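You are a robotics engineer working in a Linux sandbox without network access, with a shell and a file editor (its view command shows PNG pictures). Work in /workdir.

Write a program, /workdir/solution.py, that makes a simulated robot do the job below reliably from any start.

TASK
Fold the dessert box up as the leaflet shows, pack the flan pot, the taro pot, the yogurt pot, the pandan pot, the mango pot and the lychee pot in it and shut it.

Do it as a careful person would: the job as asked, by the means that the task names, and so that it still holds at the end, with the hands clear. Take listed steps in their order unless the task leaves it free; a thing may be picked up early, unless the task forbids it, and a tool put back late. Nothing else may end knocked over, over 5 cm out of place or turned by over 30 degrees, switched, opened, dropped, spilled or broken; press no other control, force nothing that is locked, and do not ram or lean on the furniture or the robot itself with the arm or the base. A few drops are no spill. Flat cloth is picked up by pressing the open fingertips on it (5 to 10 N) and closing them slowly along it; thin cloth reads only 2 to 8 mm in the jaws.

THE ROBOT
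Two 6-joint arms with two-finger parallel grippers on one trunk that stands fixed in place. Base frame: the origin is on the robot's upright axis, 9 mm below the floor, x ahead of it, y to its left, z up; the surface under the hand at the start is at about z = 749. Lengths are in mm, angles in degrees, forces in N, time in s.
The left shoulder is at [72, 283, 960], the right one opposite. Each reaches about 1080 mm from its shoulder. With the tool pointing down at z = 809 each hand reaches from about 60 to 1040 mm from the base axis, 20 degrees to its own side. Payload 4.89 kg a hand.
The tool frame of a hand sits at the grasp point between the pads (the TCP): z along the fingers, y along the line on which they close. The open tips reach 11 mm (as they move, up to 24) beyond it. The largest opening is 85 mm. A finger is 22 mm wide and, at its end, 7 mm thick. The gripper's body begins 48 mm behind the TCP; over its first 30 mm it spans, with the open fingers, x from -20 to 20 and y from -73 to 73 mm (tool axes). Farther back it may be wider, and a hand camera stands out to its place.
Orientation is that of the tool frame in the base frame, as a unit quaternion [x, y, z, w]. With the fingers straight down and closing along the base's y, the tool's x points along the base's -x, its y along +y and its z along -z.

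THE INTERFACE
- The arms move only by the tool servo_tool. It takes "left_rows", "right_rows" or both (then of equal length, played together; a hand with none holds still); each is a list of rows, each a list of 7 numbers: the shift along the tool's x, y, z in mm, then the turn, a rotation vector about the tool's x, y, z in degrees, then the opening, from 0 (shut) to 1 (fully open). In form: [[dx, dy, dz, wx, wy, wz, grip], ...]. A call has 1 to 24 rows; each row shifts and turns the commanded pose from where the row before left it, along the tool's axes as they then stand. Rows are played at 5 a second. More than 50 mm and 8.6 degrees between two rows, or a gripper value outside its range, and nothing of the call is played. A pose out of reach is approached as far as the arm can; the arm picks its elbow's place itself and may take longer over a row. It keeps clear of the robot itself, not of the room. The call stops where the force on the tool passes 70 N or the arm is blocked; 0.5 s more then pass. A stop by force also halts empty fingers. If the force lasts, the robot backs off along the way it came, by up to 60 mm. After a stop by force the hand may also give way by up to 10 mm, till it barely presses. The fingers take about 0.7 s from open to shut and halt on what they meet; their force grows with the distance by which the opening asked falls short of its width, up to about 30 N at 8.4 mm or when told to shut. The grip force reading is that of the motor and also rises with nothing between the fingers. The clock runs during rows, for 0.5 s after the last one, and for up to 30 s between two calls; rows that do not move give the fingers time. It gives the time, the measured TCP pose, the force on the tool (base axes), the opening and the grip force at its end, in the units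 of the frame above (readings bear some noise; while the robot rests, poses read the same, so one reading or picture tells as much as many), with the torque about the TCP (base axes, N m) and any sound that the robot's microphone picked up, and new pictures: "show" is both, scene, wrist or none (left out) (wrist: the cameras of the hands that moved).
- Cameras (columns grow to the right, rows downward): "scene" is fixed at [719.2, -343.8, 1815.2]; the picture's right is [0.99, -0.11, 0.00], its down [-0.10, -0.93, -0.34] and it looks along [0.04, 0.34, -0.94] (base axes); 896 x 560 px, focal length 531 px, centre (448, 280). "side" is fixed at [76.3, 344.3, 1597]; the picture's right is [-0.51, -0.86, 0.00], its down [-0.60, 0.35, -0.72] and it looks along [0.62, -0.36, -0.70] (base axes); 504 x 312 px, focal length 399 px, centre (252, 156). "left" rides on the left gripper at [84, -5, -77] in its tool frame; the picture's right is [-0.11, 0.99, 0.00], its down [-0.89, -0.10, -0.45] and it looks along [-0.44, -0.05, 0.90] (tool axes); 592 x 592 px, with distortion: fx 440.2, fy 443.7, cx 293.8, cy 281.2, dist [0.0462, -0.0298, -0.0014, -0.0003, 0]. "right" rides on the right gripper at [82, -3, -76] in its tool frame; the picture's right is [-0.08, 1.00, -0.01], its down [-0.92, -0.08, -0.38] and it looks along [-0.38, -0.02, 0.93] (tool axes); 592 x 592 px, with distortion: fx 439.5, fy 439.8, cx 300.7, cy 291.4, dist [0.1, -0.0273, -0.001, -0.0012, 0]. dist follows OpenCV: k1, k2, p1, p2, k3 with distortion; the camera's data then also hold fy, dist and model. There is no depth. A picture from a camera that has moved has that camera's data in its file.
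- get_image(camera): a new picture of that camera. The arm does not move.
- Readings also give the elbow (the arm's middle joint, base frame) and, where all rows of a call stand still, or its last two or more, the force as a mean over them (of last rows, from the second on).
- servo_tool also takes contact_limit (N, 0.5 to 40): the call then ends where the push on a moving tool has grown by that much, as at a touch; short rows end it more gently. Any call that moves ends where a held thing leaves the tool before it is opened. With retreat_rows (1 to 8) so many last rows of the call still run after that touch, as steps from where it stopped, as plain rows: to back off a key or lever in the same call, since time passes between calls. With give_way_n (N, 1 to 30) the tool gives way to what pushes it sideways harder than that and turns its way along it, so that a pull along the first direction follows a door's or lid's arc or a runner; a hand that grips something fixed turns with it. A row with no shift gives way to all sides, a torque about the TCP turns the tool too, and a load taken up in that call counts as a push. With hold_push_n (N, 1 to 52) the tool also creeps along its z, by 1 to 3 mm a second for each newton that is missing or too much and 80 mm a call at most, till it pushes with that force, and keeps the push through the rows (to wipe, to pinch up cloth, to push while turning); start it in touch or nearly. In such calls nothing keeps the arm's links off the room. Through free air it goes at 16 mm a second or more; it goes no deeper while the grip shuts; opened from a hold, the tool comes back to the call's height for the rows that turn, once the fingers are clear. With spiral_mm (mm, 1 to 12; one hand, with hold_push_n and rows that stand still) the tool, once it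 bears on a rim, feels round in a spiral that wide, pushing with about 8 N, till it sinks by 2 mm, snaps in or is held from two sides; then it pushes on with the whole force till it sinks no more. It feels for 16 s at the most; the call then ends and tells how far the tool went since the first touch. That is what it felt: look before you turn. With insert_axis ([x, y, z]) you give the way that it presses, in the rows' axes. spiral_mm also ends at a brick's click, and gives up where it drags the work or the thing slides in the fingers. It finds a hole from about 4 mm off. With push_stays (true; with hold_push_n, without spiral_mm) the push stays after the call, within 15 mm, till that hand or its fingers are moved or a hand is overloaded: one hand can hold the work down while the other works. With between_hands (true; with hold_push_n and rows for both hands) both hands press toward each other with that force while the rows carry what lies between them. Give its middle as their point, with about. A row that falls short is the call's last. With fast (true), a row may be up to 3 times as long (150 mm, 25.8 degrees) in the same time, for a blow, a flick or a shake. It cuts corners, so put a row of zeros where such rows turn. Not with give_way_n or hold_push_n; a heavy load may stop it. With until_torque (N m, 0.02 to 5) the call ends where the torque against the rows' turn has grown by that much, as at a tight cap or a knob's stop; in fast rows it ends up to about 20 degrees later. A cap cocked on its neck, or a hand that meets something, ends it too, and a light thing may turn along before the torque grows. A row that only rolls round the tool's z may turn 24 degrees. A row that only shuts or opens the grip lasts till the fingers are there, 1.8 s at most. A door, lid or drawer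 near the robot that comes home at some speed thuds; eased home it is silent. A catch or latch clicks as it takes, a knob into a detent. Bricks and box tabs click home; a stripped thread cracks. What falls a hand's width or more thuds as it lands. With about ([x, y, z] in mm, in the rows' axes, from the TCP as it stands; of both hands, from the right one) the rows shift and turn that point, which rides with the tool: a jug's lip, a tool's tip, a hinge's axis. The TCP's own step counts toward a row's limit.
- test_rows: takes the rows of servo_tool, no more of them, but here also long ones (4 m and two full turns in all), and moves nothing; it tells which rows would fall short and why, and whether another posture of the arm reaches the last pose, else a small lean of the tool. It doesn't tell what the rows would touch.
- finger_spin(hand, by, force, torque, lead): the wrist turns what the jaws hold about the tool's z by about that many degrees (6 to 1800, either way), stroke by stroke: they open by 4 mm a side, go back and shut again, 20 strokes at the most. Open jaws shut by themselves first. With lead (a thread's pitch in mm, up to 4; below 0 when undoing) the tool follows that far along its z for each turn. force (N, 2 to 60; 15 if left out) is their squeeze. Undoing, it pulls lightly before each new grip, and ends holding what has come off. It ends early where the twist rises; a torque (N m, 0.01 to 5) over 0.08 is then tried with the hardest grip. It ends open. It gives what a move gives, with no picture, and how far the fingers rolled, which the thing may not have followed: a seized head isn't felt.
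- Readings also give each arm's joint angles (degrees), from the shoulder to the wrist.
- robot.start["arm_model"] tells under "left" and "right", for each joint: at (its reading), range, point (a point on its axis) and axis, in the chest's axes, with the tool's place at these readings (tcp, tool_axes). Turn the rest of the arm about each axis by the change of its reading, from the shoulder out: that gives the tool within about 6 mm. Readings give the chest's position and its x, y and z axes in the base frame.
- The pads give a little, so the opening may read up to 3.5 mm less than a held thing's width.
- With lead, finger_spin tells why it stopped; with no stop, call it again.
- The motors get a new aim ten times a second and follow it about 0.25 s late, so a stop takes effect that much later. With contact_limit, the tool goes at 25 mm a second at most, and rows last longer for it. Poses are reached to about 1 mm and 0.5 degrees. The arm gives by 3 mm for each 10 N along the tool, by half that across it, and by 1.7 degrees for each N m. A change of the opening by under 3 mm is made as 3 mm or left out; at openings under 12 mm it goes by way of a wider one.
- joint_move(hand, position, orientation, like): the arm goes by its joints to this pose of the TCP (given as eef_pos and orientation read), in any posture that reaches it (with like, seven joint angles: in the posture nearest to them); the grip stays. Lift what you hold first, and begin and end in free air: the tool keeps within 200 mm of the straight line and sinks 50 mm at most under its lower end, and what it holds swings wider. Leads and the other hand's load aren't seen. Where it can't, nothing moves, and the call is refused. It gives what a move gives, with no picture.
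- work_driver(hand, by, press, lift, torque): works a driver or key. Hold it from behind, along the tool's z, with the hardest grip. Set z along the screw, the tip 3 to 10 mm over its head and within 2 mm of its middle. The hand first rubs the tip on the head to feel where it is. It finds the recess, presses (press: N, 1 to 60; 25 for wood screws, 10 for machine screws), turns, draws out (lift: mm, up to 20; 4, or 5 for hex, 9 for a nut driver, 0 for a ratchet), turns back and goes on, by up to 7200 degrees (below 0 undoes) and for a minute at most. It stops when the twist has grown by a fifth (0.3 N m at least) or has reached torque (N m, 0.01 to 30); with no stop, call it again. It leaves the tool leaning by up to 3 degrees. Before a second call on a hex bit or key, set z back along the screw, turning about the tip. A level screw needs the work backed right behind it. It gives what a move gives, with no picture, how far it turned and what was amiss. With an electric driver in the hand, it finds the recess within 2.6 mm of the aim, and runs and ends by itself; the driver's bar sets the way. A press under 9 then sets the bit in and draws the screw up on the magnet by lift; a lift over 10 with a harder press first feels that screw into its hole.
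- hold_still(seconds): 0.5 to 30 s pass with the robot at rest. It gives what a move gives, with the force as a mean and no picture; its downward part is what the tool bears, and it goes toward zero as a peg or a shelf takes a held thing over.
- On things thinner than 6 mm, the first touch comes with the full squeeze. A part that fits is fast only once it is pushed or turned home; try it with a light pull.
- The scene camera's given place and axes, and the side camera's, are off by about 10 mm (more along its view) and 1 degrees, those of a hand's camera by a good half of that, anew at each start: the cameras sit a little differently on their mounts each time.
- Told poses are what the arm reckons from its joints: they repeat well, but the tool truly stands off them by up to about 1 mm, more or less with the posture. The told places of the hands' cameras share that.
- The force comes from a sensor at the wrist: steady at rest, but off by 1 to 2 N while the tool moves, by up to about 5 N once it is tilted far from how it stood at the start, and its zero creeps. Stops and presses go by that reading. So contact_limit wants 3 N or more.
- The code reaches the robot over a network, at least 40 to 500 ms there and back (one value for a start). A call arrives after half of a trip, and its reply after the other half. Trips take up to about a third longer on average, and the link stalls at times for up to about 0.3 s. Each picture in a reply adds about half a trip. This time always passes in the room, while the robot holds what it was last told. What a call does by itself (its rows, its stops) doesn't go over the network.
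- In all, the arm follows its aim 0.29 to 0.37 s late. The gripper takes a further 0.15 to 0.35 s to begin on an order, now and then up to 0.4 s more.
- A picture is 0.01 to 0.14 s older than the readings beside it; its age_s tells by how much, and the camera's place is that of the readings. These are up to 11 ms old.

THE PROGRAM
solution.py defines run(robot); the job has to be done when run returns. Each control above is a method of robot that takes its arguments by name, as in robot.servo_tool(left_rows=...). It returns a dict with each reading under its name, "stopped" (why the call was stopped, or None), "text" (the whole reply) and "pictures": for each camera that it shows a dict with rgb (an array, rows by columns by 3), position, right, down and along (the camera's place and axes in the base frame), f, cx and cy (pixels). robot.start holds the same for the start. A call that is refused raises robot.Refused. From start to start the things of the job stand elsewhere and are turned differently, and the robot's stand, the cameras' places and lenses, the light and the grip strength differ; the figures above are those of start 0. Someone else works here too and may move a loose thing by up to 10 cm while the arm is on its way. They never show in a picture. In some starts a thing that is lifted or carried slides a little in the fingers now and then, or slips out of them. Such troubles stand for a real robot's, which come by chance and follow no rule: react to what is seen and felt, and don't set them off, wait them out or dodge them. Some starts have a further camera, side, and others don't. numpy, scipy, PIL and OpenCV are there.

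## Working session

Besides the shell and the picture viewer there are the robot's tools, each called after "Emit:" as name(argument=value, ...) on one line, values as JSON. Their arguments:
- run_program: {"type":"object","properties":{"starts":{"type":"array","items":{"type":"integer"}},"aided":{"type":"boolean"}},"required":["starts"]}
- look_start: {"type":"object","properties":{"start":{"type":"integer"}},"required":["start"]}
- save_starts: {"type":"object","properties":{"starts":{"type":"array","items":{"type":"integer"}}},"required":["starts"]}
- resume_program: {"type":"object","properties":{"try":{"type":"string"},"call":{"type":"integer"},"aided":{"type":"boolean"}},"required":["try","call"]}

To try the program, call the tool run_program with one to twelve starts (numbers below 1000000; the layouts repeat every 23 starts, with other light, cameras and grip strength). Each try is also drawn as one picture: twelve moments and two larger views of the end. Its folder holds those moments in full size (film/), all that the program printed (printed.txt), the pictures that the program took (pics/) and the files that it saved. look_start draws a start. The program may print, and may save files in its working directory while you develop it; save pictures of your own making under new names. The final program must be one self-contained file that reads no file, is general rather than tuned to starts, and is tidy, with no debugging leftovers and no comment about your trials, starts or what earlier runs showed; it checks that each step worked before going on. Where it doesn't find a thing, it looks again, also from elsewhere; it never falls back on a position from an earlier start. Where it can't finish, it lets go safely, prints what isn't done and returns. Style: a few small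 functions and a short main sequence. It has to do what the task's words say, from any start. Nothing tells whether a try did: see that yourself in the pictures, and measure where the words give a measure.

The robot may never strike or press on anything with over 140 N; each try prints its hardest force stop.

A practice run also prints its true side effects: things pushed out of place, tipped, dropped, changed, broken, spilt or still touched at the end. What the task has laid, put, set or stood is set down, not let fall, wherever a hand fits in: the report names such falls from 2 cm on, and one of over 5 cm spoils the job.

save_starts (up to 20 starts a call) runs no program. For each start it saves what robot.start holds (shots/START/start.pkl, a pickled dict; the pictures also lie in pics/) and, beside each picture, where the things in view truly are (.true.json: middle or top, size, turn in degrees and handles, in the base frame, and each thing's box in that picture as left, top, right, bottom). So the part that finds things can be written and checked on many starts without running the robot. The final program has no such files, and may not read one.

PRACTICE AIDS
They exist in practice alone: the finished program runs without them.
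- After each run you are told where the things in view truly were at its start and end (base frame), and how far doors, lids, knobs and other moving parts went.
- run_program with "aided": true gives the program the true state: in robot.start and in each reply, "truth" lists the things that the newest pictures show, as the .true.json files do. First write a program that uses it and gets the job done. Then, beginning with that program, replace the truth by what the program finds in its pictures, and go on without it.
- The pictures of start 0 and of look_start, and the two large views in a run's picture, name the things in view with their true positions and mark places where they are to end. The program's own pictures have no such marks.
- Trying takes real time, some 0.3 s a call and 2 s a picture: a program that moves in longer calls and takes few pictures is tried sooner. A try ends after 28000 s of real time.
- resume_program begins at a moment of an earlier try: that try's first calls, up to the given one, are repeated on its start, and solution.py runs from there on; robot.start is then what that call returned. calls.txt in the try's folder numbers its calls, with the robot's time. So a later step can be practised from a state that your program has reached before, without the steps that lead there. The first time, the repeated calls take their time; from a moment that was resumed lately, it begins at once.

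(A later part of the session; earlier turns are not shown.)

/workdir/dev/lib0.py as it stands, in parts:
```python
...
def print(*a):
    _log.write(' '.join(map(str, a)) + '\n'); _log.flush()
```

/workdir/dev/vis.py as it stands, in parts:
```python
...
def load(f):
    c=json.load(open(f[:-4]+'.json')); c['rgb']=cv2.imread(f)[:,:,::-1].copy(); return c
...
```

View /workdir/tmp/a.png

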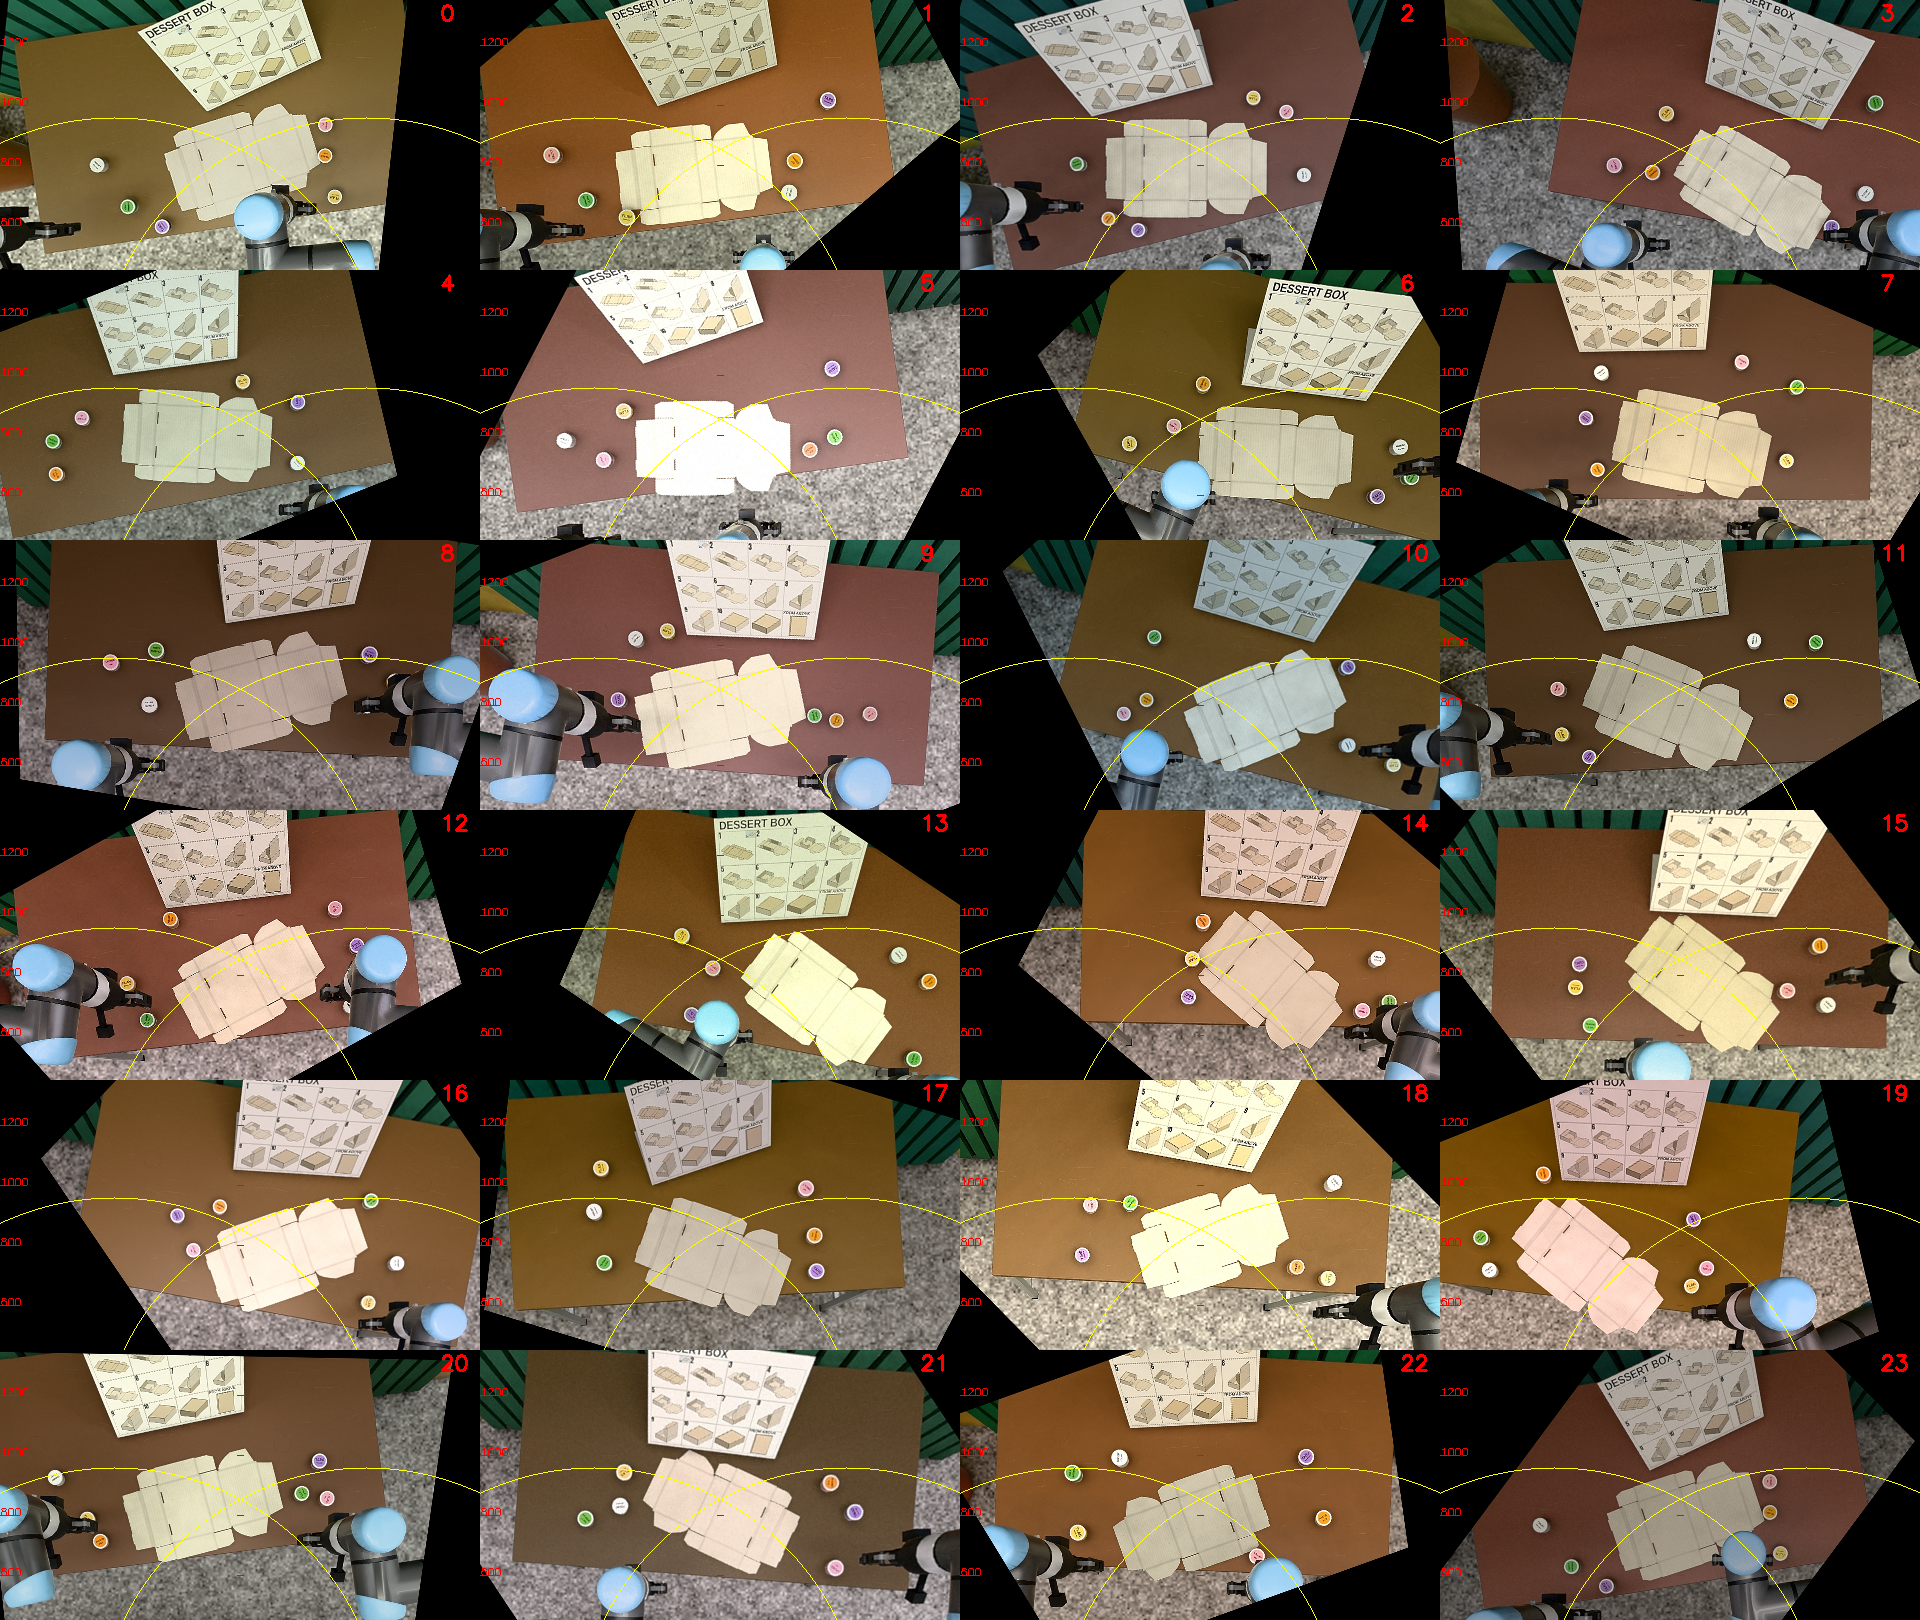

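```bash
cd /workdir
cat > dev/core.py <<'E'
import cv2
import numpy as np
from scipy.optimize import least_squares
from scipy.spatial.transform import Rotation

HANDS = ("left", "right")
UP = np.array([0.0, 0.0, 1.0])
FULL_GAP = 85.0


class Trouble(Exception):
    """A step that could not be done."""


def unit(v):
    v = np.asarray(v, float)
    return v / max(np.linalg.norm(v), 1e-9)


def heading(deg):
    return np.array([np.cos(np.radians(deg)), np.sin(np.radians(deg)), 0.0])


def turn(rotvec_deg):
    return Rotation.from_rotvec(rotvec_deg, degrees=True).as_matrix()


def tool_axes(lean, roll):
    """Fingers down, rolled about the vertical, the wrist then leant toward `lean` (degrees)."""
    return turn([-lean[1], lean[0], 0]) @ turn([0, 0, roll]) @ np.diag([-1.0, 1.0, -1.0])


def finger_length(gap):
    """How far the fingertips reach beyond the TCP at this opening."""
    return np.sqrt(57.0 ** 2 - (gap / 2 - 5.6) ** 2) - 32.4


def hand_pose(tip, lean=(0, 0), roll=0.0, gap=0.0, finger=None):
    """[x, y, z, lean x, lean y, roll, gap] of the point midway between the fingertips.

    With `finger` (a direction), `tip` is the pad edge of the finger on that side."""
    tip = np.array(tip, float)
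    if finger is not None:
        across = tool_axes(lean, roll)[:, 1]
        tip -= np.sign(across @ finger) * across * gap / 2
    return np.array([*tip, lean[0], lean[1], roll, gap])


def tcp_of(pose):
    axes = tool_axes(pose[3:5], pose[5])
    return pose[:3] - finger_length(pose[6]) * axes[:, 2], axes


class Arms:
    """Moves the hands through poses and keeps track of what was commanded."""

    def __init__(self, robot):
        self.robot, self.reply = robot, robot.start
        self.aim = {h: self.measured(h, min(FULL_GAP, self.gap(h))) for h in HANDS}

    def gap(self, hand):
        return self.reply[hand + "_finger_gap"]

    def force(self, hand):
        return np.array(self.reply[hand + "_contact_force"])

    def measured(self, hand, gap=None):
        gap = self.aim[hand][6] if gap is None else gap
        axes = Rotation.from_quat(self.reply[hand + "_orientation"]).as_matrix()
        lean = -unit(axes[:2, 2]) * np.degrees(np.arccos(min(1.0, -axes[2, 2])))
        rolled = turn([lean[1], -lean[0], 0]) @ -axes[:, 0]
        tip = self.reply[hand + "_eef_pos"] + finger_length(gap) * axes[:, 2]
        return hand_pose(tip, lean, np.degrees(np.arctan2(rolled[1], rolled[0])), gap)

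    def steps(self, hand, poses, speed):
        path = [self.aim[hand]]
        for pose in poses:
            start, change = path[-1], pose - path[-1]
            count = max(np.linalg.norm(change[:3]) * 5 / speed, np.linalg.norm(change[3:6]) / 6.5, 1)
            path += [start + change * k for k in np.linspace(0, 1, int(np.ceil(count)) + 1)[1:]]
        return path

    def move(self, hand, *poses, speed=190, **options):
        return self.move_both({hand: poses}, speed, **options)

    def move_both(self, ways, speed=190, **options):
        """Plays the poses at `speed` mm/s. True if they were played to the end."""
        paths = {h: self.steps(h, poses, speed) for h, poses in ways.items()}
        count = max(map(len, paths.values()))
        paths = {h: p + p[-1:] * (count - len(p)) for h, p in paths.items()}
        for first in range(0, count - 1, 24):
            parts = {h: p[first:first + 25] for h, p in paths.items()}
            rows = {h + "_rows": [row_between(a, b) for a, b in zip(p, p[1:])] for h, p in parts.items()}
            self.reply = self.robot.servo_tool(show="none", **rows, **options)
            short = self.reply["stopped"] or "out of reach" in self.reply["text"]
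            for h, part in parts.items():
                self.aim[h] = self.measured(h, part[-1][6]) if short else part[-1]
            if self.reply["stopped"]:
                return False
        return not short

    def shift(self, hand, by, speed=190, gap=None, **options):
        pose = self.aim[hand] + [*by, 0, 0, 0, 0]
        pose[6] = pose[6] if gap is None else gap
        return self.move(hand, pose, speed=speed, **options)

    def travel(self, hand, pose, height):
        """Up to `height`, across and down to the pose."""
        rise, over = self.aim[hand].copy(), pose.copy()
        rise[2], over[2] = max(rise[2], height), max(over[2], height)
        return self.move(hand, rise, over, pose)

    def wait(self, seconds):
        self.reply = self.robot.hold_still(seconds=seconds)


def row_between(a, b):
    (from_at, from_axes), (to_at, to_axes) = tcp_of(a), tcp_of(b)
    spin = Rotation.from_matrix(from_axes.T @ to_axes).as_rotvec(degrees=True)
    return [float(x) for x in (*(from_axes.T @ (to_at - from_at)), *spin, np.clip(b[6] / FULL_GAP, 0, 1))]
E
cat > dev/dbg.py <<'E'

np.set_printoptions(precision=1, suppress=True, linewidth=200)
_log = open('log.txt', 'w')
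def log(*a):
    _log.write(' '.join(map(str, a)) + '\n'); _log.flush()
class Spy:
    """wraps robot: logs odd reply lines, collects truth"""
    def __init__(s, robot):
        s.r = robot; s.start = robot.start; s.Refused = robot.Refused; s.T = {}; s.n = 0; s.fresh = set(); s.note(robot.start)
    def note(s, r):
        tr = r.get('truth') or []
        if isinstance(tr, dict): tr = tr['things']
        for t in tr: s.T[t['name'].replace('dessert box ', '')] = t
        s.fresh = {t['name'].replace('dessert box ', '') for t in tr}
    def __getattr__(s, name):
        def call(**kw):
            r = getattr(s.r, name)(**kw); s.n += 1; s.note(r)
            if name != 'get_image':
                for l in r['text'].split('\n'):
                    if l and not l.startswith(('t:', 'left_', 'right_', 'chest', 'left joints', 'right joints', 'hardest', 'stops so')) and 'by as much as was asked' not in l: log(f'   >>#{s.n}', l[:260])
            return r
        return call
    def ang(s, tag='', *cams):
        fresh = set()
        for c in cams or ('scene',):
            s.get_image(camera=c); fresh |= s.fresh
        if not s.T: return log(f'#{s.n}', tag)
        b = s.T['dessert box']
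        log(f'#{s.n}', tag, *[f"{''.join(w[0] for w in n.split())}={t['now']:.0f}" for n, t in sorted(s.T.items()) if 'now' in t and n in fresh and abs(t['now']) > .5], '|', *b['centre'], b['yaw'], b['tilt'])
E
cat > dev/fold.py <<'E'


U, V = np.array([1.0, 0, 0]), np.array([0, 1.0, 0])


class Box:
    """The box's own frame: u toward the robot, v toward the lid, z up from the table."""

    def __init__(self, origin, yaw, width, depth, height):
        self.origin, self.yaw = np.array(origin, float), yaw
        self.w, self.d, self.h = width / 2, depth / 2, height
        self.mirror = 1 if heading(yaw)[0] < 0 else -1
        self.front_hand, self.lid_hand = HANDS[::self.mirror]

    def axes(self):
        return np.column_stack([self.mirror * heading(self.yaw), heading(self.yaw + 90), UP])

    def at(self, point):
        return self.origin + np.asarray(point, float) @ self.axes().T

    def local(self, point):
        return (np.asarray(point, float) - self.origin) @ self.axes()

    def pose(self, point, lean=0 * U, camera=U, gap=0.0, finger=None):
        axes = self.axes()
        back = -axes @ camera
        return hand_pose(self.at(point), axes @ lean, np.degrees(np.arctan2(back[1], back[0])), gap,
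                         None if finger is None else axes @ finger)


def swung(hinge, out, angle, reach, behind=0.0, up=UP):
    """The point `reach` from a hinge and `behind` a panel that has been folded by `angle`."""
    c, s = heading(angle)[:2]
    return hinge + (reach * c + behind * s) * out + (reach * s - behind * c) * up


def hold(arms, box, hand, point, lean, camera, gap):
    arms.travel(hand, box.pose(point + 22 * UP, lean, camera, gap), box.origin[2] + 90)
    arms.shift(hand, -22 * UP, speed=12, contact_limit=4)
    arms.shift(hand, -15 * UP, speed=25)
    st(arms, box, 'hold')


def pry(arms, box, hand, hinge, out, length, camera, rise=45):
    def at(point):
        return box.pose(point, 12 * out, camera, 34, out)
    edge = hinge + length * out
    arms.travel(hand, at(edge + 7 * out + 8 * UP), box.origin[2] + 90)
    arms.move(hand, at(edge + 7 * out - 1.0 * UP), at(edge - 6 * out - 0.5 * UP), speed=15)
    st(arms, box, 'pry0', hand)
    arms.move(hand, *[at(swung(hinge, out, a, length - 7) + 0.5 * UP) for a in np.linspace(0, rise, 10)[1:]], speed=40)
    st(arms, box, 'pry1', hand)
    arms.move(hand, at(swung(hinge, out, rise, length + 10)), at(swung(hinge, out, rise / 2, length + 20)), speed=60)


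def sweep(arms, box, hand, hinge, out, length, camera, angle, seconds, below=False):
    def at(point, lean):
        return box.pose(point, lean * out, camera, 34, out)
    hinge = hinge + 1.5 * UP
    reach = length - 10
    lean0, lean1 = (50, 15) if below else (20, 12)
    low = -16 if below else 3
    arms.travel(hand, at(hinge + (length + 8) * out + low * UP, lean0), box.origin[2] + (90 if below else 0))
    angles = np.linspace(0 if below else 15, angle, 14)
    arc = [at(swung(hinge, out, a, reach, 1.5), np.interp(a, [20, 90], [lean0, lean1])) for a in angles]
    arms.move(hand, at(hinge + reach * out + low * UP, lean0), *arc, speed=50)
    st(arms, box, 'sweep', hand); arms.robot.ang('folded', hand)
    arms.wait(seconds)
    st(arms, box, 'waited', hand)
    arms.move(hand, *arc[:3:-2], speed=100)
    arms.robot.ang('released', hand)


def fold_ear(arms, box, hand, side, end, seconds):
    hinge = side * box.w * U + end * (box.d - 3.5) * V + 16 * UP
    def at(angle):
        c, s = np.abs(heading(angle)[:2])
        return box.pose(swung(hinge, end * V, angle, 40, 1.5 + 11.5 * (c + s), -side * U), 0 * V, end * V)
    arms.travel(hand, at(-35), box.origin[2] + 75)
    arms.move(hand, *[at(a) for a in np.linspace(-20, 176, 15)], speed=70)
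    st(arms, box, 'ear', hand); arms.robot.ang('folded', hand)
    arms.wait(seconds)
    arms.move(hand, *[at(a) for a in np.linspace(160, 70, 5)], speed=110)
    arms.robot.ang('released', hand)


def st(arms, box, tag, *hands):
    log(f'#{arms.robot.n}', tag, *[f"{h[0]} {box.local(arms.measured(h)[:3])} e{(arms.measured(h) - arms.aim[h])[:3] @ box.axes()} F{arms.force(h) @ box.axes()}" for h in hands or HANDS])


def true_box(robot, h):
    b = robot.T['dessert box']
    return Box([*b['centre'][:2], b['foot_top_z'][0] + .4], b['yaw'], *b['size'][:2], h)
E
cat > dev/e4.py <<'E'


def run(robot):
    robot = Spy(robot); arms = Arms(robot)
    T = robot.T
    H = 2 * np.linalg.norm(np.subtract(T['back wall']['centre'], T['back wall']['pivot'])); log('H', H)
    H = HH
    box = true_box(robot, H); F, L = box.front_hand, box.lid_hand
    hold(arms, box, L, 45 * V, 40 * V, -V, 85)
    goal = Box([705, 90, box.origin[2]], -172, box.w * 2, box.d * 2, H)
    p = goal.pose(45 * V, 40 * V, -V, 85); p[2] = arms.aim[L][2] + 8
    arms.shift(L, 8 * UP)
    arms.move(L, p, speed=40); arms.shift(L, -8 * UP, speed=25); st(arms, box, 'dragged')
    robot.ang('dragged'); box = true_box(robot, H)
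    sweep(arms, box, F, box.w * U - 25 * V, U, box.h, -V, 133, 5, True)
    pry(arms, box, F, -box.w * U - 25 * V, -U, box.h, -V); robot.ang('pried', F)
    sweep(arms, box, F, -box.w * U - 25 * V, -U, box.h, -V, 133, 30)
    fold_ear(arms, box, F, -1, -1, 1)
    fold_ear(arms, box, F, 1, -1, 10)
    arms.shift(F, 100 * UP)
    robot.ang('end', F, 'scene')
E
cat > /tmp/a.py <<'E'
import json,glob,numpy as np
np.set_printoptions(precision=1,suppress=True,linewidth=200)
for i in range(23):
    T={}
    for f in glob.glob(f'shots/{i}/pics/*.true.json')+glob.glob(f'shots/{i+23}/pics/*.true.json'):
        for t in json.load(open(f))['things']: T[t['name'][12:]]=t
    d=lambda a,b,ka='pivot',kb='pivot': np.linalg.norm(np.subtract(T[a][ka],T[b][kb])) if a in T and b in T else np.nan
    L=lambda a: 2*d(a,a,'centre')
    print(i,T['']['size'][:2],np.array([d('back wall','lid'),d('lid','lid flap'),d('front wall','wall top'),d('wall top','inner wall'),L('right side'),L('inner wall'),L('lid flap'),L('right front ear'),L('right back ear')]))
E
python3 /tmp/a.py
```

```text
0 [47.0, 47.0] [ 51.5 138.2   nan   6.3  52.5  50.6  44.3  65.1  57.6]
1 [53.0, 53.0] [ nan  nan 55.4  7.  56.6 54.6 46.2 60.3 58.9]
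2 [45.0, 45.0] [ nan  nan 58.   6.1 58.  58.  48.  64.  60. ]
3 [50.0, 50.0] [ 50.2 151.1   nan   nan  51.1   nan  42.2  56.6  55.6]
4 [47.0, 47.0] [  nan 143.4   nan   6.1  52.2  50.2  42.2  60.3  56.1]
5 [50.0, 50.0] [ 58.  136.   57.    7.   58.   58.   48.   60.   60.1]
6 [49.0, 49.0] [  nan 149.2  52.    7.1  52.   50.   44.   60.1  58. ]
7 [46.0, 46.0] [  nan 150.8  50.    7.1  51.   49.   40.8  63.6  56.9]
8 [51.0, 51.0] [ 58.9 145.5  59.7   6.3  59.7  59.7  49.5  61.6  58.2]
9 [47.0, 47.0] [  nan 147.3  60.4   7.1  59.2  59.7  53.   61.2   nan]
10 [46.0, 46.0] [52.9  nan 52.9  7.3 53.9 52.   nan 60.2 59.1]
11 [46.0, 46.0] [  nan 151.   60.2   6.3  58.3  58.3  49.4  60.9  59.5]
12 [48.0, 48.0] [ nan  nan 50.1  6.7 50.1 48.4 41.2 60.8 55.6]
13 [50.0, 50.0] [ 50.8 146.    nan   nan  51.6   nan  41.6  60.   56. ]
14 [49.0, 49.0] [ 53.2 137.6  53.2   nan  52.5   nan  44.   63.8  58.4]
15 [49.0, 49.0] [ 52.8 147.6   nan   nan  52.8   nan  42.8  61.2  60. ]
16 [46.0, 46.0] [ 52.8 150.5  52.8   6.7  53.1  52.5  44.3  54.4  59.5]
17 [51.0, 51.0] [nan nan nan nan nan nan nan nan nan]
18 [48.0, 48.0] [ nan  nan  nan  nan 52.5  nan  nan  nan 58.8]
19 [48.0, 48.0] [ 56.1 149.2   nan   nan  58.1   nan  48.4  56.6  58.4]
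20 [47.0, 47.0] [  nan 133.2  57.    7.1   nan  55.8  47.5  59.7  58.2]
21 [51.0, 51.0] [ nan  nan 52.3  6.7  nan 51.   nan 59.1  nan]
22 [51.0, 51.0] [ 54.1 135.4   nan   nan   nan   nan  44.9   nan   nan]
```

```bash
cd /workdir; sed -i "s/    H = 2 \* np.linalg.*//; s/H = HH/H = 58/" dev/e4.py; cat dev/core.py dev/dbg.py dev/fold.py dev/e4.py > solution.py
cat > dev/last.sh <<'E'
#!/bin/bash
cd /workdir; n=$(ls runs | tail -1 | cut -c1-3); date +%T
for d in runs/${n}_*; do echo "== $d"; cat $d/log.txt; tail -5 $d/printed.txt; done
E
chmod +x dev/last.sh
```

```text
(no output)
```

Emit:
run_program(starts=[5], aided=true)

```text
start 5: the program ran to its end; ended at 107 s after 39 calls; force stops 2, the hardest at 143 N; side effects: the hand isn't clear of flan box; picture: runs/012_start5/film.png
truly, at the start (base frame, mm): dessert box middle [745.0, 86.0, 749.0], turned -179.0 degrees; flan pot middle [864.0, 311.0, 759.0], turned 110.0 degrees; dessert box inside top [745.0, 84.0, 750.0], turned -179.0 degrees; taro pot middle [1004.0, -367.0, 759.0], turned 124.0 degrees; yogurt pot middle [767.0, 504.0, 759.0], turned -109.0 degrees; pandan pot middle [782.0, -376.0, 759.0], turned 27.0 degrees; mango pot middle [740.0, -295.0, 759.0], turned -49.0 degrees; lychee pot middle [705.0, 376.0, 759.0], turned 24.0 degrees; dessert box right lid wing middle [631.0, -118.0, 749.0], turned to 0.0 degrees (shut 90.0, open 0.0); dessert box right back ear middle [619.0, -15.0, 749.0], turned to 0.0 degrees (shut 90.0, open 0.0); dessert box right front ear middle [616.0, 184.0, 749.0], turned to -0.0 degrees (shut 90.0, open 0.0); dessert box lid middle [747.0, -113.0, 749.0], turned to -0.0 degrees (shut 90.0, open 0.0); dessert box lid flap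 middle [748.0, -205.0, 749.0], turned to 0.0 degrees (shut 90.0, open 0.0); dessert box right side middle [617.0, 85.0, 749.0], turned to -0.0 degrees (shut 90.0, open 0.0); dessert box back wall middle [746.0, -16.0, 749.0], turned to -0.0 degrees (shut 90.0, open 0.0); dessert box inner wall middle [743.0, 252.0, 749.0], turned to -0.0 degrees (shut 90.0, open 0.0)
truly, at the end (base frame, mm): dessert box middle [744.0, 40.0, 749.0], turned 160.0 degrees; flan pot middle [864.0, 311.0, 759.0], turned 110.0 degrees; dessert box inside top [743.0, 38.0, 750.0], turned 160.0 degrees; taro pot middle [1004.0, -367.0, 759.0], turned 124.0 degrees; yogurt pot middle [767.0, 504.0, 759.0], turned -109.0 degrees; pandan pot middle [782.0, -376.0, 759.0], turned 27.0 degrees; mango pot middle [727.0, -323.0, 759.0], turned 2.0 degrees; lychee pot middle [705.0, 376.0, 759.0], turned 24.0 degrees; dessert box right side middle [643.0, 77.0, 776.0], turned to 71.7 degrees (shut 90.0, open 0.0); dessert box back wall middle [708.0, -56.0, 749.0], turned to -0.1 degrees (shut 90.0, open 0.0); dessert box right front ear middle [678.0, 170.0, 776.0], turned to 1.4 degrees (shut 90.0, open 0.0); dessert box front wall middle [779.0, 135.0, 749.0], turned to 0.5 degrees (shut 90.0, open 0.0); dessert box right back ear middle [598.0, -8.0, 772.0], turned to -26.6 degrees (shut 90.0, open 0.0); dessert box left side middle [854.0, -1.0, 771.0], turned to 49.3 degrees (shut 90.0, open 0.0); dessert box left front ear middle [856.0, 72.0, 790.0], turned to 90.9 degrees (shut 90.0, open 0.0); dessert box wall top middle [790.0, 165.0, 749.0], turned to 1.1 degrees (shut 90.0, open 0.0)
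truly, parts that move: dessert box right lid wing turns from 90 (shut) to 0 (open) degrees: 0 at the start, 0 to 0 on the way, 0 at the end; dessert box right back ear turns from 90 (shut) to 0 (open) degrees: 0 at the start, -53.4 to 0 on the way, -26.6 at the end; dessert box right front ear turns from 90 (shut) to 0 (open) degrees: -0 at the start, -0 to 1.4 on the way, 1.4 at the end; dessert box lid turns from 90 (shut) to 0 (open) degrees: -0 at the start, -0.2 to -0 on the way, -0 at the end; dessert box lid flap turns from 90 (shut) to 0 (open) degrees: 0 at the start, 0 to 0 on the way, 0 at the end; dessert box right side turns from 90 (shut) to 0 (open) degrees: -0 at the start, -0 to 122.9 on the way, 71.7 at the end; dessert box back wall turns from 90 (shut) to 0 (open) degrees: -0 at the start, -1.1 to 0.2 on the way, -0.1 at the end; dessert box inner wall turns from 90 (shut) to 0 (open) degrees: -0 at the start, -0 to -0 on the way, -0 at the end
```

```bash
/workdir/dev/last.sh
```

```text
03:19:13
== runs/012_start5
#3 hold l [ 233.8 -152.7  270.2] e[ 0.8 -0.   0.4] F[ 0.2 -0.1 -0.2] r [-0.1 44.9  9. ] e[-0.2 -0.2 14.2] F[ 5.6  1.8 28. ]
#6 dragged l [ 233.7 -152.4  270.2] e[0.6 0.3 0.4] F[0.  0.  0.2] r [30.9 41.3  8.4] e[-3.6  1.3 13.6] F[ 0.8  4.3 26.8]
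#7 dragged | 717.0 89.0 749.0 -176.0 0
#9 sweep l [ 54.6 -24.9  47.2] e[4.2 0.1 5.2] F[14.7 -0.6 12.6]
#10 folded rbe=-43 rs=121 | 718.0 88.0 749.0 -176.0 0
#11 waited l [ 53.2 -25.   46.6] e[ 2.8 -0.   4.6] F[11.1 -0.4 10.6]
#13 released rbe=-27 rs=70 | 718.0 87.0 749.0 -177.0 0
#15 pry0 l [-137.3  -26.4    4.9] e[-3.4 -1.4  1.9] F[-12.1  -2.5   0. ]
#16 pry1 l [-120.7  -26.8   43.6] e[-2.8 -1.8  3.5] F[-8.1 -3.5  2.8]
#18 pried ls=17 rbe=-27 rs=70 | 716.0 88.0 749.0 -176.0 0
   >>#19 left hand out of reach, approached as far as the arm can: row 2 (row 2: joint 3 at its end (1 is at the shoulder); short by 4.0 mm and 2.0 degrees)
   >>#20 left hand out of reach, approached as far as the arm can: row 2 (row 2: joint 3 at its end (1 is at the shoulder); short by 7.0 mm and 2.0 degrees)
#20 sweep l [-143.2  -25.7   20.6] e[0. 0. 0.] F[-0.5 -1.1  0.8]
#21 folded ls=17 rbe=-27 rs=70 | 716.0 88.0 749.0 -176.0 0
#22 waited l [-143.2  -25.7   20.7] e[0.  0.  0.1] F[-0.4 -0.7  0.9]
#24 released ls=55 rbe=-27 rs=70 | 709.0 87.0 749.0 -175.0 0
#26 ear l [-81.2 -30.5  16.3] e[0.7 0.1 0.3] F[ 0.7 -0.2  0.1]
#27 folded lfe=166 ls=50 rbe=-27 rs=70 | 710.0 87.0 749.0 -175.0 0
#30 released lfe=92 ls=49 rs=70 | 710.0 87.0 749.0 -175.0 0
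   >>#31 stopped in row 10 (left hand): the force on the tool passed its limit at 143 N (the readings are from after the stop); the commanded pose is now the measured one
   >>#32 stopped in row 5 (left hand): the force on the tool passed its limit at 77 N (the readings are from after the stop); the commanded pose is now the measured one
#32 ear l [123.8 -94.8  49.3] e[0. 0. 0.] F[ 1.8 -1.4  9.6]
#33 folded bw=-1 fw=1 ls=49 rbe=-27 rs=82 | 711.0 87.0 749.0 -176.0 1
#36 released lfe=91 ls=49 rbe=-27 rfe=1 rs=72 wt=1 | 744.0 40.0 749.0 160.0 0
#39 end lfe=91 ls=49 rbe=-27 rfe=1 rs=72 wt=1 | 744.0 40.0 749.0 160.0 0
```

```bash
cd /workdir; python3 - <<'E'
s=open('dev/core.py').read()
a=s.index("    def travel("); b=s.index("    def wait(")
s=s[:a]+'''    def travel(self, hand, pose, height, careful=0.0):
        """Up to `height`, across and down to the pose, feeling its way over the last `careful` mm."""
        rise, over, near = self.aim[hand].copy(), pose.copy(), pose.copy()
        near[2] += careful
        rise[2], over[2] = max(rise[2], height), max(near[2], height)
        done = self.move(hand, rise, over, near)
        if not done or careful and not self.move(hand, pose, speed=25, contact_limit=8):
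            raise Trouble(f"the {hand} hand did not get to its place")

'''+s[b:]
open('dev/core.py','w').write(s)
s=open('dev/fold.py').read()
a=s.index("def hold("); b=s.index("def st(")
s=s[:a]+'''def aside(arms, box, hand):
    v = -220 if hand == box.front_hand else 330
    arms.travel(hand, box.pose([60, v, 150], gap=arms.aim[hand][6]), box.origin[2] + 110)


def hold(arms, box, hand, point, lean, camera, gap):
    arms.travel(hand, box.pose(point + 18 * UP, lean, camera, gap), box.origin[2] + 80)
    arms.shift(hand, -22 * UP, speed=12, contact_limit=4)
    arms.shift(hand, -15 * UP, speed=25)
    st(arms, box, 'hold', hand)


def pry(arms, box, hand, hinge, out, length, camera, rise=55, lean=5):
    def at(point):
        return box.pose(point, lean * out, camera, 85, out)
    edge = hinge + length * out
    arms.travel(hand, at(edge + 7 * out + 8 * UP), box.origin[2] + 80)
    arms.move(hand, at(edge + 7 * out - 1.0 * UP), at(edge - 6 * out - 0.5 * UP), speed=15)
    st(arms, box, 'pry0', hand)
    arms.move(hand, *[at(swung(hinge, out, a, length - 7) + 0.5 * UP) for a in np.linspace(0, rise, 10)[1:]], speed=40)
    st(arms, box, 'pry1', hand)
    arms.move(hand, at(swung(hinge, out, rise, length + 8)), at(swung(hinge, out, rise / 2, length + 16)), speed=60)


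def sweep(arms, box, hand, hinge, out, length, camera, angle, seconds, below=False):
    def at(point, lean):
        return box.pose(point, lean * out, camera, 50, out)
    hinge = hinge + 1.5 * UP
    lean0, lean1 = (45, 10) if below else (5, 5)
    arc = []
    for a in np.linspace(0 if below else 16, angle, 16):
        lean = np.interp(a, [10, 70], [lean0, lean1])
        slope = max(a, 90 + lean) if False else max(a, 90 - lean)
        arc.append(at(swung(swung(hinge, out, a, length, 1.5), out, slope, -12), lean))
    start = arc[0] + [*(box.axes() @ out * 12), 0, 0, 0, 0]
    arms.travel(hand, start, box.origin[2] + (80 if below else 0))
    arms.move(hand, *arc, speed=50)
    st(arms, box, 'sweep', hand); arms.robot.ang('folded', hand)
    arms.wait(seconds)
    st(arms, box, 'waited', hand)
    arms.move(hand, *arc[:6:-2], speed=100)
    arms.robot.ang('released', hand)


def fold_ear(arms, box, hand, side, end, seconds):
    hinge = side * box.w * U + end * (box.d - 3.5) * V + 20 * UP
    def at(angle):
        c, s = np.abs(heading(angle)[:2])
        return box.pose(swung(hinge, end * V, angle, 38, 1.5 + 11.5 * (c + s), -side * U), 0 * V, end * V)
    arms.travel(hand, at(-40), box.origin[2] + 75, box.h - 15)
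    arms.move(hand, *[at(a) for a in np.linspace(-20, 176, 15)], speed=70)
    st(arms, box, 'ear', hand); arms.robot.ang('folded', hand)
    arms.wait(seconds)
    arms.move(hand, *[at(a) for a in np.linspace(160, 70, 5)], speed=110)
    arms.robot.ang('released', hand)


def roll_front(arms, box, hand):
    u, lean = -15 * U, -12 * V
    foot = u - box.d * V + 1.5 * UP
    top = foot + (box.h - 0.7) * UP + 3.5 * V
    def at(point, gap=50):
        return box.pose(point, lean, U, gap, V)
    reach = 2 * box.h - 12
    arms.travel(hand, at(swung(foot, -V, 25, reach + 45)), box.origin[2] + 130)
    up = [at(swung(foot, -V, a, reach, 6)) for a in np.linspace(25, 90, 6)]
    over = [at(swung(top - 3.5 * V, -V, a, box.h - 10, 4)) for a in np.linspace(100, 185, 8)]
    arms.move(hand, *up, speed=60); st(arms, box, 'up', hand); arms.robot.ang('up', hand)
    arms.move(hand, *over, speed=40); st(arms, box, 'over', hand); arms.robot.ang('over', hand)
    for a in (205, 225, 245, 262):
        tip = swung(top + 3.5 * V, -V, a, box.h - 16, 1.5)
        gap = tip[1] + box.d + 5
        arms.move(hand, at(tip, gap), speed=20); st(arms, box, f'down {a} {gap:.0f} {arms.gap(hand)}', hand); arms.robot.ang('down', hand)
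    arms.move(hand, box.pose(foot + 3.5 * V + 16 * UP, 0 * V, U, 16), speed=20)
    arms.shift(hand, 0 * UP, gap=0); st(arms, box, f'pinch {arms.gap(hand)}', hand); arms.robot.ang('pinch', hand)
    arms.shift(hand, 0 * UP, gap=40)
    arms.shift(hand, 100 * UP); arms.robot.ang('free', hand)


'''+s[b:]
open('dev/fold.py','w').write(s)
E
cat > dev/e4.py <<'E'


def run(robot):
    robot = Spy(robot); arms = Arms(robot)
    H = 58
    box = true_box(robot, H); F, L = box.front_hand, box.lid_hand
    hold(arms, box, L, 45 * V, 0 * V, V, 85)
    goal = Box([680, 80, box.origin[2]], -171, box.w * 2, box.d * 2, H)
    p = goal.pose(45 * V, 0 * V, V, 85); p[2] = arms.aim[L][2] + 11
    arms.shift(L, 11 * UP)
    arms.move(L, p, speed=40); st(arms, box, 'dragged')
    arms.shift(L, 10 * UP)
    robot.ang('dragged'); box = true_box(robot, H)
    hold(arms, box, L, 45 * V - 30 * U, 30 * V, -V, 70)
    sweep(arms, box, F, box.w * U - 35 * V, U, box.h, -V, 133, 10, True); box = true_box(robot, H)
    arms.travel(F, box.pose([0, -100, 100], camera=-V, gap=85), box.origin[2] + 100)
    hold(arms, box, L, 45 * V + 15 * U, 30 * V, -V, 55)
    pry(arms, box, F, -box.w * U - 35 * V, -U, box.h, -V); robot.ang('pried', F); box = true_box(robot, H)
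    sweep(arms, box, F, -box.w * U - 35 * V, -U, box.h, -V, 133, 30); box = true_box(robot, H)
    fold_ear(arms, box, F, -1, -1, 1)
    fold_ear(arms, box, F, 1, -1, 1); box = true_box(robot, H)
    aside(arms, box, L)
    hold(arms, box, F, -40 * V, -30 * V, V, 40)
    fold_ear(arms, box, L, -1, 1, 1)
    fold_ear(arms, box, L, 1, 1, 1); box = true_box(robot, H)
    aside(arms, box, F)
    hold(arms, box, L, 25 * V + 15 * U, 25 * V, V, 30)
    robot.ang('tray', 'scene'); box = true_box(robot, H)
    pry(arms, box, F, -box.d * V, -V, 2 * box.h + 5, U, 35, 10); robot.ang('pried', F); box = true_box(robot, H)
    sweep(arms, box, F, -box.d * V, -V, 2 * box.h + 3, U, 92, 5); box = true_box(robot, H)
    roll_front(arms, box, F)
    robot.ang('end', 'scene')
E
cat dev/core.py dev/dbg.py dev/fold.py dev/e4.py > solution.py
```

```text
(no output)
```

Emit:
run_program(starts=[5], aided=true)

```text
start 5: the program crashed; ended at 51 s after 19 calls; force stops 0; side effects: none; picture: runs/013_start5/film.png
truly, at the start (base frame, mm): dessert box middle [745.0, 86.0, 749.0], turned -179.0 degrees; flan pot middle [864.0, 311.0, 759.0], turned 110.0 degrees; dessert box inside top [745.0, 84.0, 750.0], turned -179.0 degrees; taro pot middle [1004.0, -367.0, 759.0], turned 124.0 degrees; yogurt pot middle [767.0, 504.0, 759.0], turned -109.0 degrees; pandan pot middle [782.0, -376.0, 759.0], turned 27.0 degrees; mango pot middle [740.0, -295.0, 759.0], turned -49.0 degrees; lychee pot middle [705.0, 376.0, 759.0], turned 24.0 degrees; dessert box right lid wing middle [631.0, -118.0, 749.0], turned to 0.0 degrees (shut 90.0, open 0.0); dessert box right back ear middle [619.0, -15.0, 749.0], turned to 0.0 degrees (shut 90.0, open 0.0); dessert box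 right front ear middle [616.0, 184.0, 749.0], turned to -0.0 degrees (shut 90.0, open 0.0); dessert box lid middle [747.0, -113.0, 749.0], turned to -0.0 degrees (shut 90.0, open 0.0); dessert box lid flap middle [748.0, -205.0, 749.0], turned to 0.0 degrees (shut 90.0, open 0.0); dessert box right side middle [617.0, 85.0, 749.0], turned to -0.0 degrees (shut 90.0, open 0.0); dessert box back wall middle [746.0, -16.0, 749.0], turned to -0.0 degrees (shut 90.0, open 0.0); dessert box inner wall middle [743.0, 252.0, 749.0], turned to -0.0 degrees (shut 90.0, open 0.0)
truly, at the end (base frame, mm): dessert box middle [695.0, 83.0, 749.0], turned -175.0 degrees; flan pot middle [864.0, 311.0, 759.0], turned 110.0 degrees; dessert box inside top [695.0, 81.0, 750.0], turned -175.0 degrees; taro pot middle [1004.0, -367.0, 759.0], turned 124.0 degrees; yogurt pot middle [767.0, 504.0, 759.0], turned -109.0 degrees; pandan pot middle [782.0, -376.0, 759.0], turned 27.0 degrees; mango pot middle [740.0, -295.0, 759.0], turned -49.0 degrees; lychee pot middle [705.0, 376.0, 759.0], turned 24.0 degrees; dessert box back wall middle [704.0, -19.0, 749.0], turned to -0.0 degrees (shut 90.0, open 0.0); dessert box front wall middle [686.0, 184.0, 749.0], turned to 0.0 degrees (shut 90.0, open 0.0); dessert box wall top middle [683.0, 216.0, 749.0], turned to -0.0 degrees (shut 90.0, open 0.0); dessert box inner wall middle [680.0, 248.0, 749.0], turned to -0.0 degrees (shut 90.0, open 0.0); dessert box right front ear middle [581.0, 173.0, 777.0], turned to 0.0 degrees (shut 90.0, open 0.0); dessert box left back ear middle [831.0, -5.0, 749.0], turned to 0.0 degrees (shut 90.0, open 0.0); dessert box left side middle [822.0, 94.0, 749.0], turned to 0.0 degrees (shut 90.0,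 open 0.0); dessert box right back ear middle [599.0, -25.0, 777.0], turned to 0.0 degrees (shut 90.0, open 0.0)
truly, parts that move: dessert box right lid wing turns from 90 (shut) to 0 (open) degrees: 0 at the start, 0 to 0 on the way, 0 at the end; dessert box right back ear turns from 90 (shut) to 0 (open) degrees: 0 at the start, 0 to 0 on the way, 0 at the end; dessert box right front ear turns from 90 (shut) to 0 (open) degrees: -0 at the start, -0 to -0 on the way, 0 at the end; dessert box lid turns from 90 (shut) to 0 (open) degrees: -0 at the start, -0 to -0 on the way, -0 at the end; dessert box lid flap turns from 90 (shut) to 0 (open) degrees: 0 at the start, 0 to 0 on the way, 0 at the end; dessert box right side turns from 90 (shut) to 0 (open) degrees: -0 at the start, -0 to 128.4 on the way, 75.7 at the end; dessert box back wall turns from 90 (shut) to 0 (open) degrees: -0 at the start, -0 to -0 on the way, -0 at the end; dessert box inner wall turns from 90 (shut) to 0 (open) degrees: -0 at the start, -0 to -0 on the way, -0 at the end
Traceback (most recent call last):
  File "solution.py", line 291, in run
    hold(arms, box, L, 45 * V + 15 * U, 30 * V, -V, 55)
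    ~~~~^^^^^^^^^^^^^^^^^^^^^^^^^^^^^^^^^^^^^^^^^^^^^^^
  File "solution.py", line 195, in hold
    arms.travel(hand, box.pose(point + 18 * UP, lean, camera, gap), box.origin[2] + 80)
    ~~~~~~~~~~~^^^^^^^^^^^^^^^^^^^^^^^^^^^^^^^^^^^^^^^^^^^^^^^^^^^^^^^^^^^^^^^^^^^^^^^^
  File "solution.py", line 114, in travel
    raise Trouble(f"the {hand} hand did not get to its place")
<run_path>.Trouble: the right hand did not get to its place
```

```bash
/workdir/dev/last.sh
```

```text
03:22:05
== runs/013_start5
#3 hold r [-0.8 44.9  2. ] e[-0.7 -0.3 14.3] F[ 6.8  4.6 28.4]
#5 dragged l [ 233.  -152.7  270. ] e[-0.   0.   0.2] F[-0.4 -0.2  0.3] r [57.5 49.2  1.8] e[-1.3 -0.2  3.1] F[-2.7  0.2  5.9]
#7 dragged | 694.0 83.0 749.0 -175.0 0
#11 hold r [-30.9  44.8   7.2] e[-0.6 -0.3 14.2] F[ 3.3  1.9 28.2]
#13 sweep l [ 44.3 -34.6  42.5] e[0.7 0.4 2. ] F[2.  1.1 2.5]
#14 folded rs=128 | 695.0 83.0 749.0 -175.0 0
#15 waited l [ 44.2 -34.8  42.2] e[0.6 0.2 1.7] F[1.5 0.9 2.6]
#17 released rs=76 | 695.0 83.0 749.0 -175.0 0
   >>#19 stopped in row 3 (right hand): the held thing left the tool; the commanded pose is now the measured one
    arms.travel(hand, box.pose(point + 18 * UP, lean, camera, gap), box.origin[2] + 80)
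    ~~~~~~~~~~~^^^^^^^^^^^^^^^^^^^^^^^^^^^^^^^^^^^^^^^^^^^^^^^^^^^^^^^^^^^^^^^^^^^^^^^^
  File "solution.py", line 114, in travel
    raise Trouble(f"the {hand} hand did not get to its place")
<run_path>.Trouble: the right hand did not get to its place
```

```bash
cd /workdir; python3 - <<'E'
s=open('dev/fold.py').read()
s=s.replace('''def hold(arms, box, hand, point, lean, camera, gap):
''','''def let_go(arms, hand):
    arms.shift(hand, 14 * UP, speed=40)
    arms.shift(hand, 8 * UP, speed=20, gap=min(FULL_GAP, arms.aim[hand][6] + 5))


def drag(arms, box, goal):
    spots = {box.front_hand: -(box.d + 25) * V - 30 * U, box.lid_hand: (box.d + box.h + 60) * V - 30 * U}
    over = {h: [box.pose(p + 70 * UP), box.pose(p + 12 * UP)] for h, p in spots.items()}
    arms.move_both(over)
    arms.move_both({h: [box.pose(p - 1 * UP)] for h, p in spots.items()}, speed=20)
    arms.move_both({h: [box.pose(p - UP) + k * (goal.pose(p - UP) - box.pose(p - UP)) for k in np.linspace(0, 1, 12)] for h, p in spots.items()})
    st(arms, box, 'dragged')
    arms.move_both({h: [goal.pose(p + 4 * UP)] for h, p in spots.items()}, speed=20)
    arms.move_both({h: [goal.pose(p + 80 * UP)] for h, p in spots.items()})


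def hold(arms, box, hand, point, lean, camera, gap):
''')
open('dev/fold.py','w').write(s)
s=open('dev/e4.py').read()
a=s.index("    hold(arms, box, L, 45 * V, 0"); b=s.index("    robot.ang('dragged')")
s=s[:a]+"    drag(arms, box, Box([680, 80, box.origin[2]], -171, box.w * 2, box.d * 2, H))\n"+s[b:]
s=s.replace("    hold(arms, box, L, 45 * V + 15","    let_go(arms, L); hold(arms, box, L, 45 * V + 15")
s=s.replace("    aside(arms, box, L)","    let_go(arms, L); aside(arms, box, L)").replace("    aside(arms, box, F)","    let_go(arms, F); aside(arms, box, F)")
open('dev/e4.py','w').write(s)
E
cat dev/core.py dev/dbg.py dev/fold.py dev/e4.py > solution.py
```

```text
(no output)
```

Emit:
run_program(starts=[5], aided=true)

```text
start 5: the program ran to its end; ended at 243 s after 106 calls; force stops 0; side effects: flan box is still touched; picture: runs/014_start5/film.png
truly, at the start (base frame, mm): dessert box middle [745.0, 86.0, 749.0], turned -179.0 degrees; flan pot middle [864.0, 311.0, 759.0], turned 110.0 degrees; dessert box inside top [745.0, 84.0, 750.0], turned -179.0 degrees; taro pot middle [1004.0, -367.0, 759.0], turned 124.0 degrees; yogurt pot middle [767.0, 504.0, 759.0], turned -109.0 degrees; pandan pot middle [782.0, -376.0, 759.0], turned 27.0 degrees; mango pot middle [740.0, -295.0, 759.0], turned -49.0 degrees; lychee pot middle [705.0, 376.0, 759.0], turned 24.0 degrees; dessert box right lid wing middle [631.0, -118.0, 749.0], turned to 0.0 degrees (shut 90.0, open 0.0); dessert box right back ear middle [619.0, -15.0, 749.0], turned to 0.0 degrees (shut 90.0, open 0.0); dessert box right front ear middle [616.0, 184.0, 749.0], turned to -0.0 degrees (shut 90.0, open 0.0); dessert box lid middle [747.0, -113.0, 749.0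], turned to -0.0 degrees (shut 90.0, open 0.0); dessert box lid flap middle [748.0, -205.0, 749.0], turned to 0.0 degrees (shut 90.0, open 0.0); dessert box right side middle [617.0, 85.0, 749.0], turned to -0.0 degrees (shut 90.0, open 0.0); dessert box back wall middle [746.0, -16.0, 749.0], turned to -0.0 degrees (shut 90.0, open 0.0); dessert box inner wall middle [743.0, 252.0, 749.0], turned to -0.0 degrees (shut 90.0, open 0.0)
truly, at the end (base frame, mm): dessert box middle [689.0, 81.0, 749.0], turned -167.0 degrees; flan pot middle [864.0, 311.0, 759.0], turned 110.0 degrees; dessert box inside top [690.0, 79.0, 750.0], turned -167.0 degrees; taro pot middle [1004.0, -367.0, 759.0], turned 124.0 degrees; yogurt pot middle [767.0, 504.0, 759.0], turned -109.0 degrees; pandan pot middle [782.0, -376.0, 759.0], turned 27.0 degrees; mango pot middle [740.0, -295.0, 759.0], turned -49.0 degrees; lychee pot middle [705.0, 376.0, 759.0], turned 24.0 degrees; dessert box back wall middle [713.0, -18.0, 749.0], turned to 0.0 degrees (shut 90.0, open 0.0); dessert box right back ear middle [623.0, -7.0, 787.0], turned to 89.2 degrees (shut 90.0, open 0.0); dessert box left back ear middle [787.0, 32.0, 787.0], turned to 89.2 degrees (shut 90.0, open 0.0); dessert box right side middle [581.0, 55.0, 775.0], turned to 64.3 degrees (shut 90.0, open 0.0); dessert box left front ear middle [755.0, 167.0, 787.0], turned to 92.2 degrees (shut 90.0, open 0.0); dessert box left side middle [797.0, 107.0, 775.0], turned to 65.2 degrees (shut 90.0, open 0.0); dessert box right front ear middle [590.0, 133.0, 787.0], turned to 82.6 degrees (shut 90.0, open 0.0); dessert box front wall middle [666.0, 180.0, 751.0], turned to 4.6 degrees (shut 90.0, open 0.0)
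truly, parts that move: dessert box right lid wing turns from 90 (shut) to 0 (open) degrees: 0 at the start, 0 to 0 on the way, 0 at the end; dessert box right back ear turns from 90 (shut) to 0 (open) degrees: 0 at the start, 0 to 171.1 on the way, 89.2 at the end; dessert box right front ear turns from 90 (shut) to 0 (open) degrees: -0 at the start, -0 to 153.8 on the way, 82.6 at the end; dessert box lid turns from 90 (shut) to 0 (open) degrees: -0 at the start, -0.2 to -0 on the way, -0 at the end; dessert box lid flap turns from 90 (shut) to 0 (open) degrees: 0 at the start, 0 to 0 on the way, 0 at the end; dessert box right side turns from 90 (shut) to 0 (open) degrees: -0 at the start, -0 to 128.4 on the way, 64.3 at the end; dessert box back wall turns from 90 (shut) to 0 (open) degrees: -0 at the start, -0 to 0.3 on the way, 0 at the end; dessert box inner wall turns from 90 (shut) to 0 (open) degrees: -0 at the start, -0.3 to 12.9 on the way, -0.3 at the end
```

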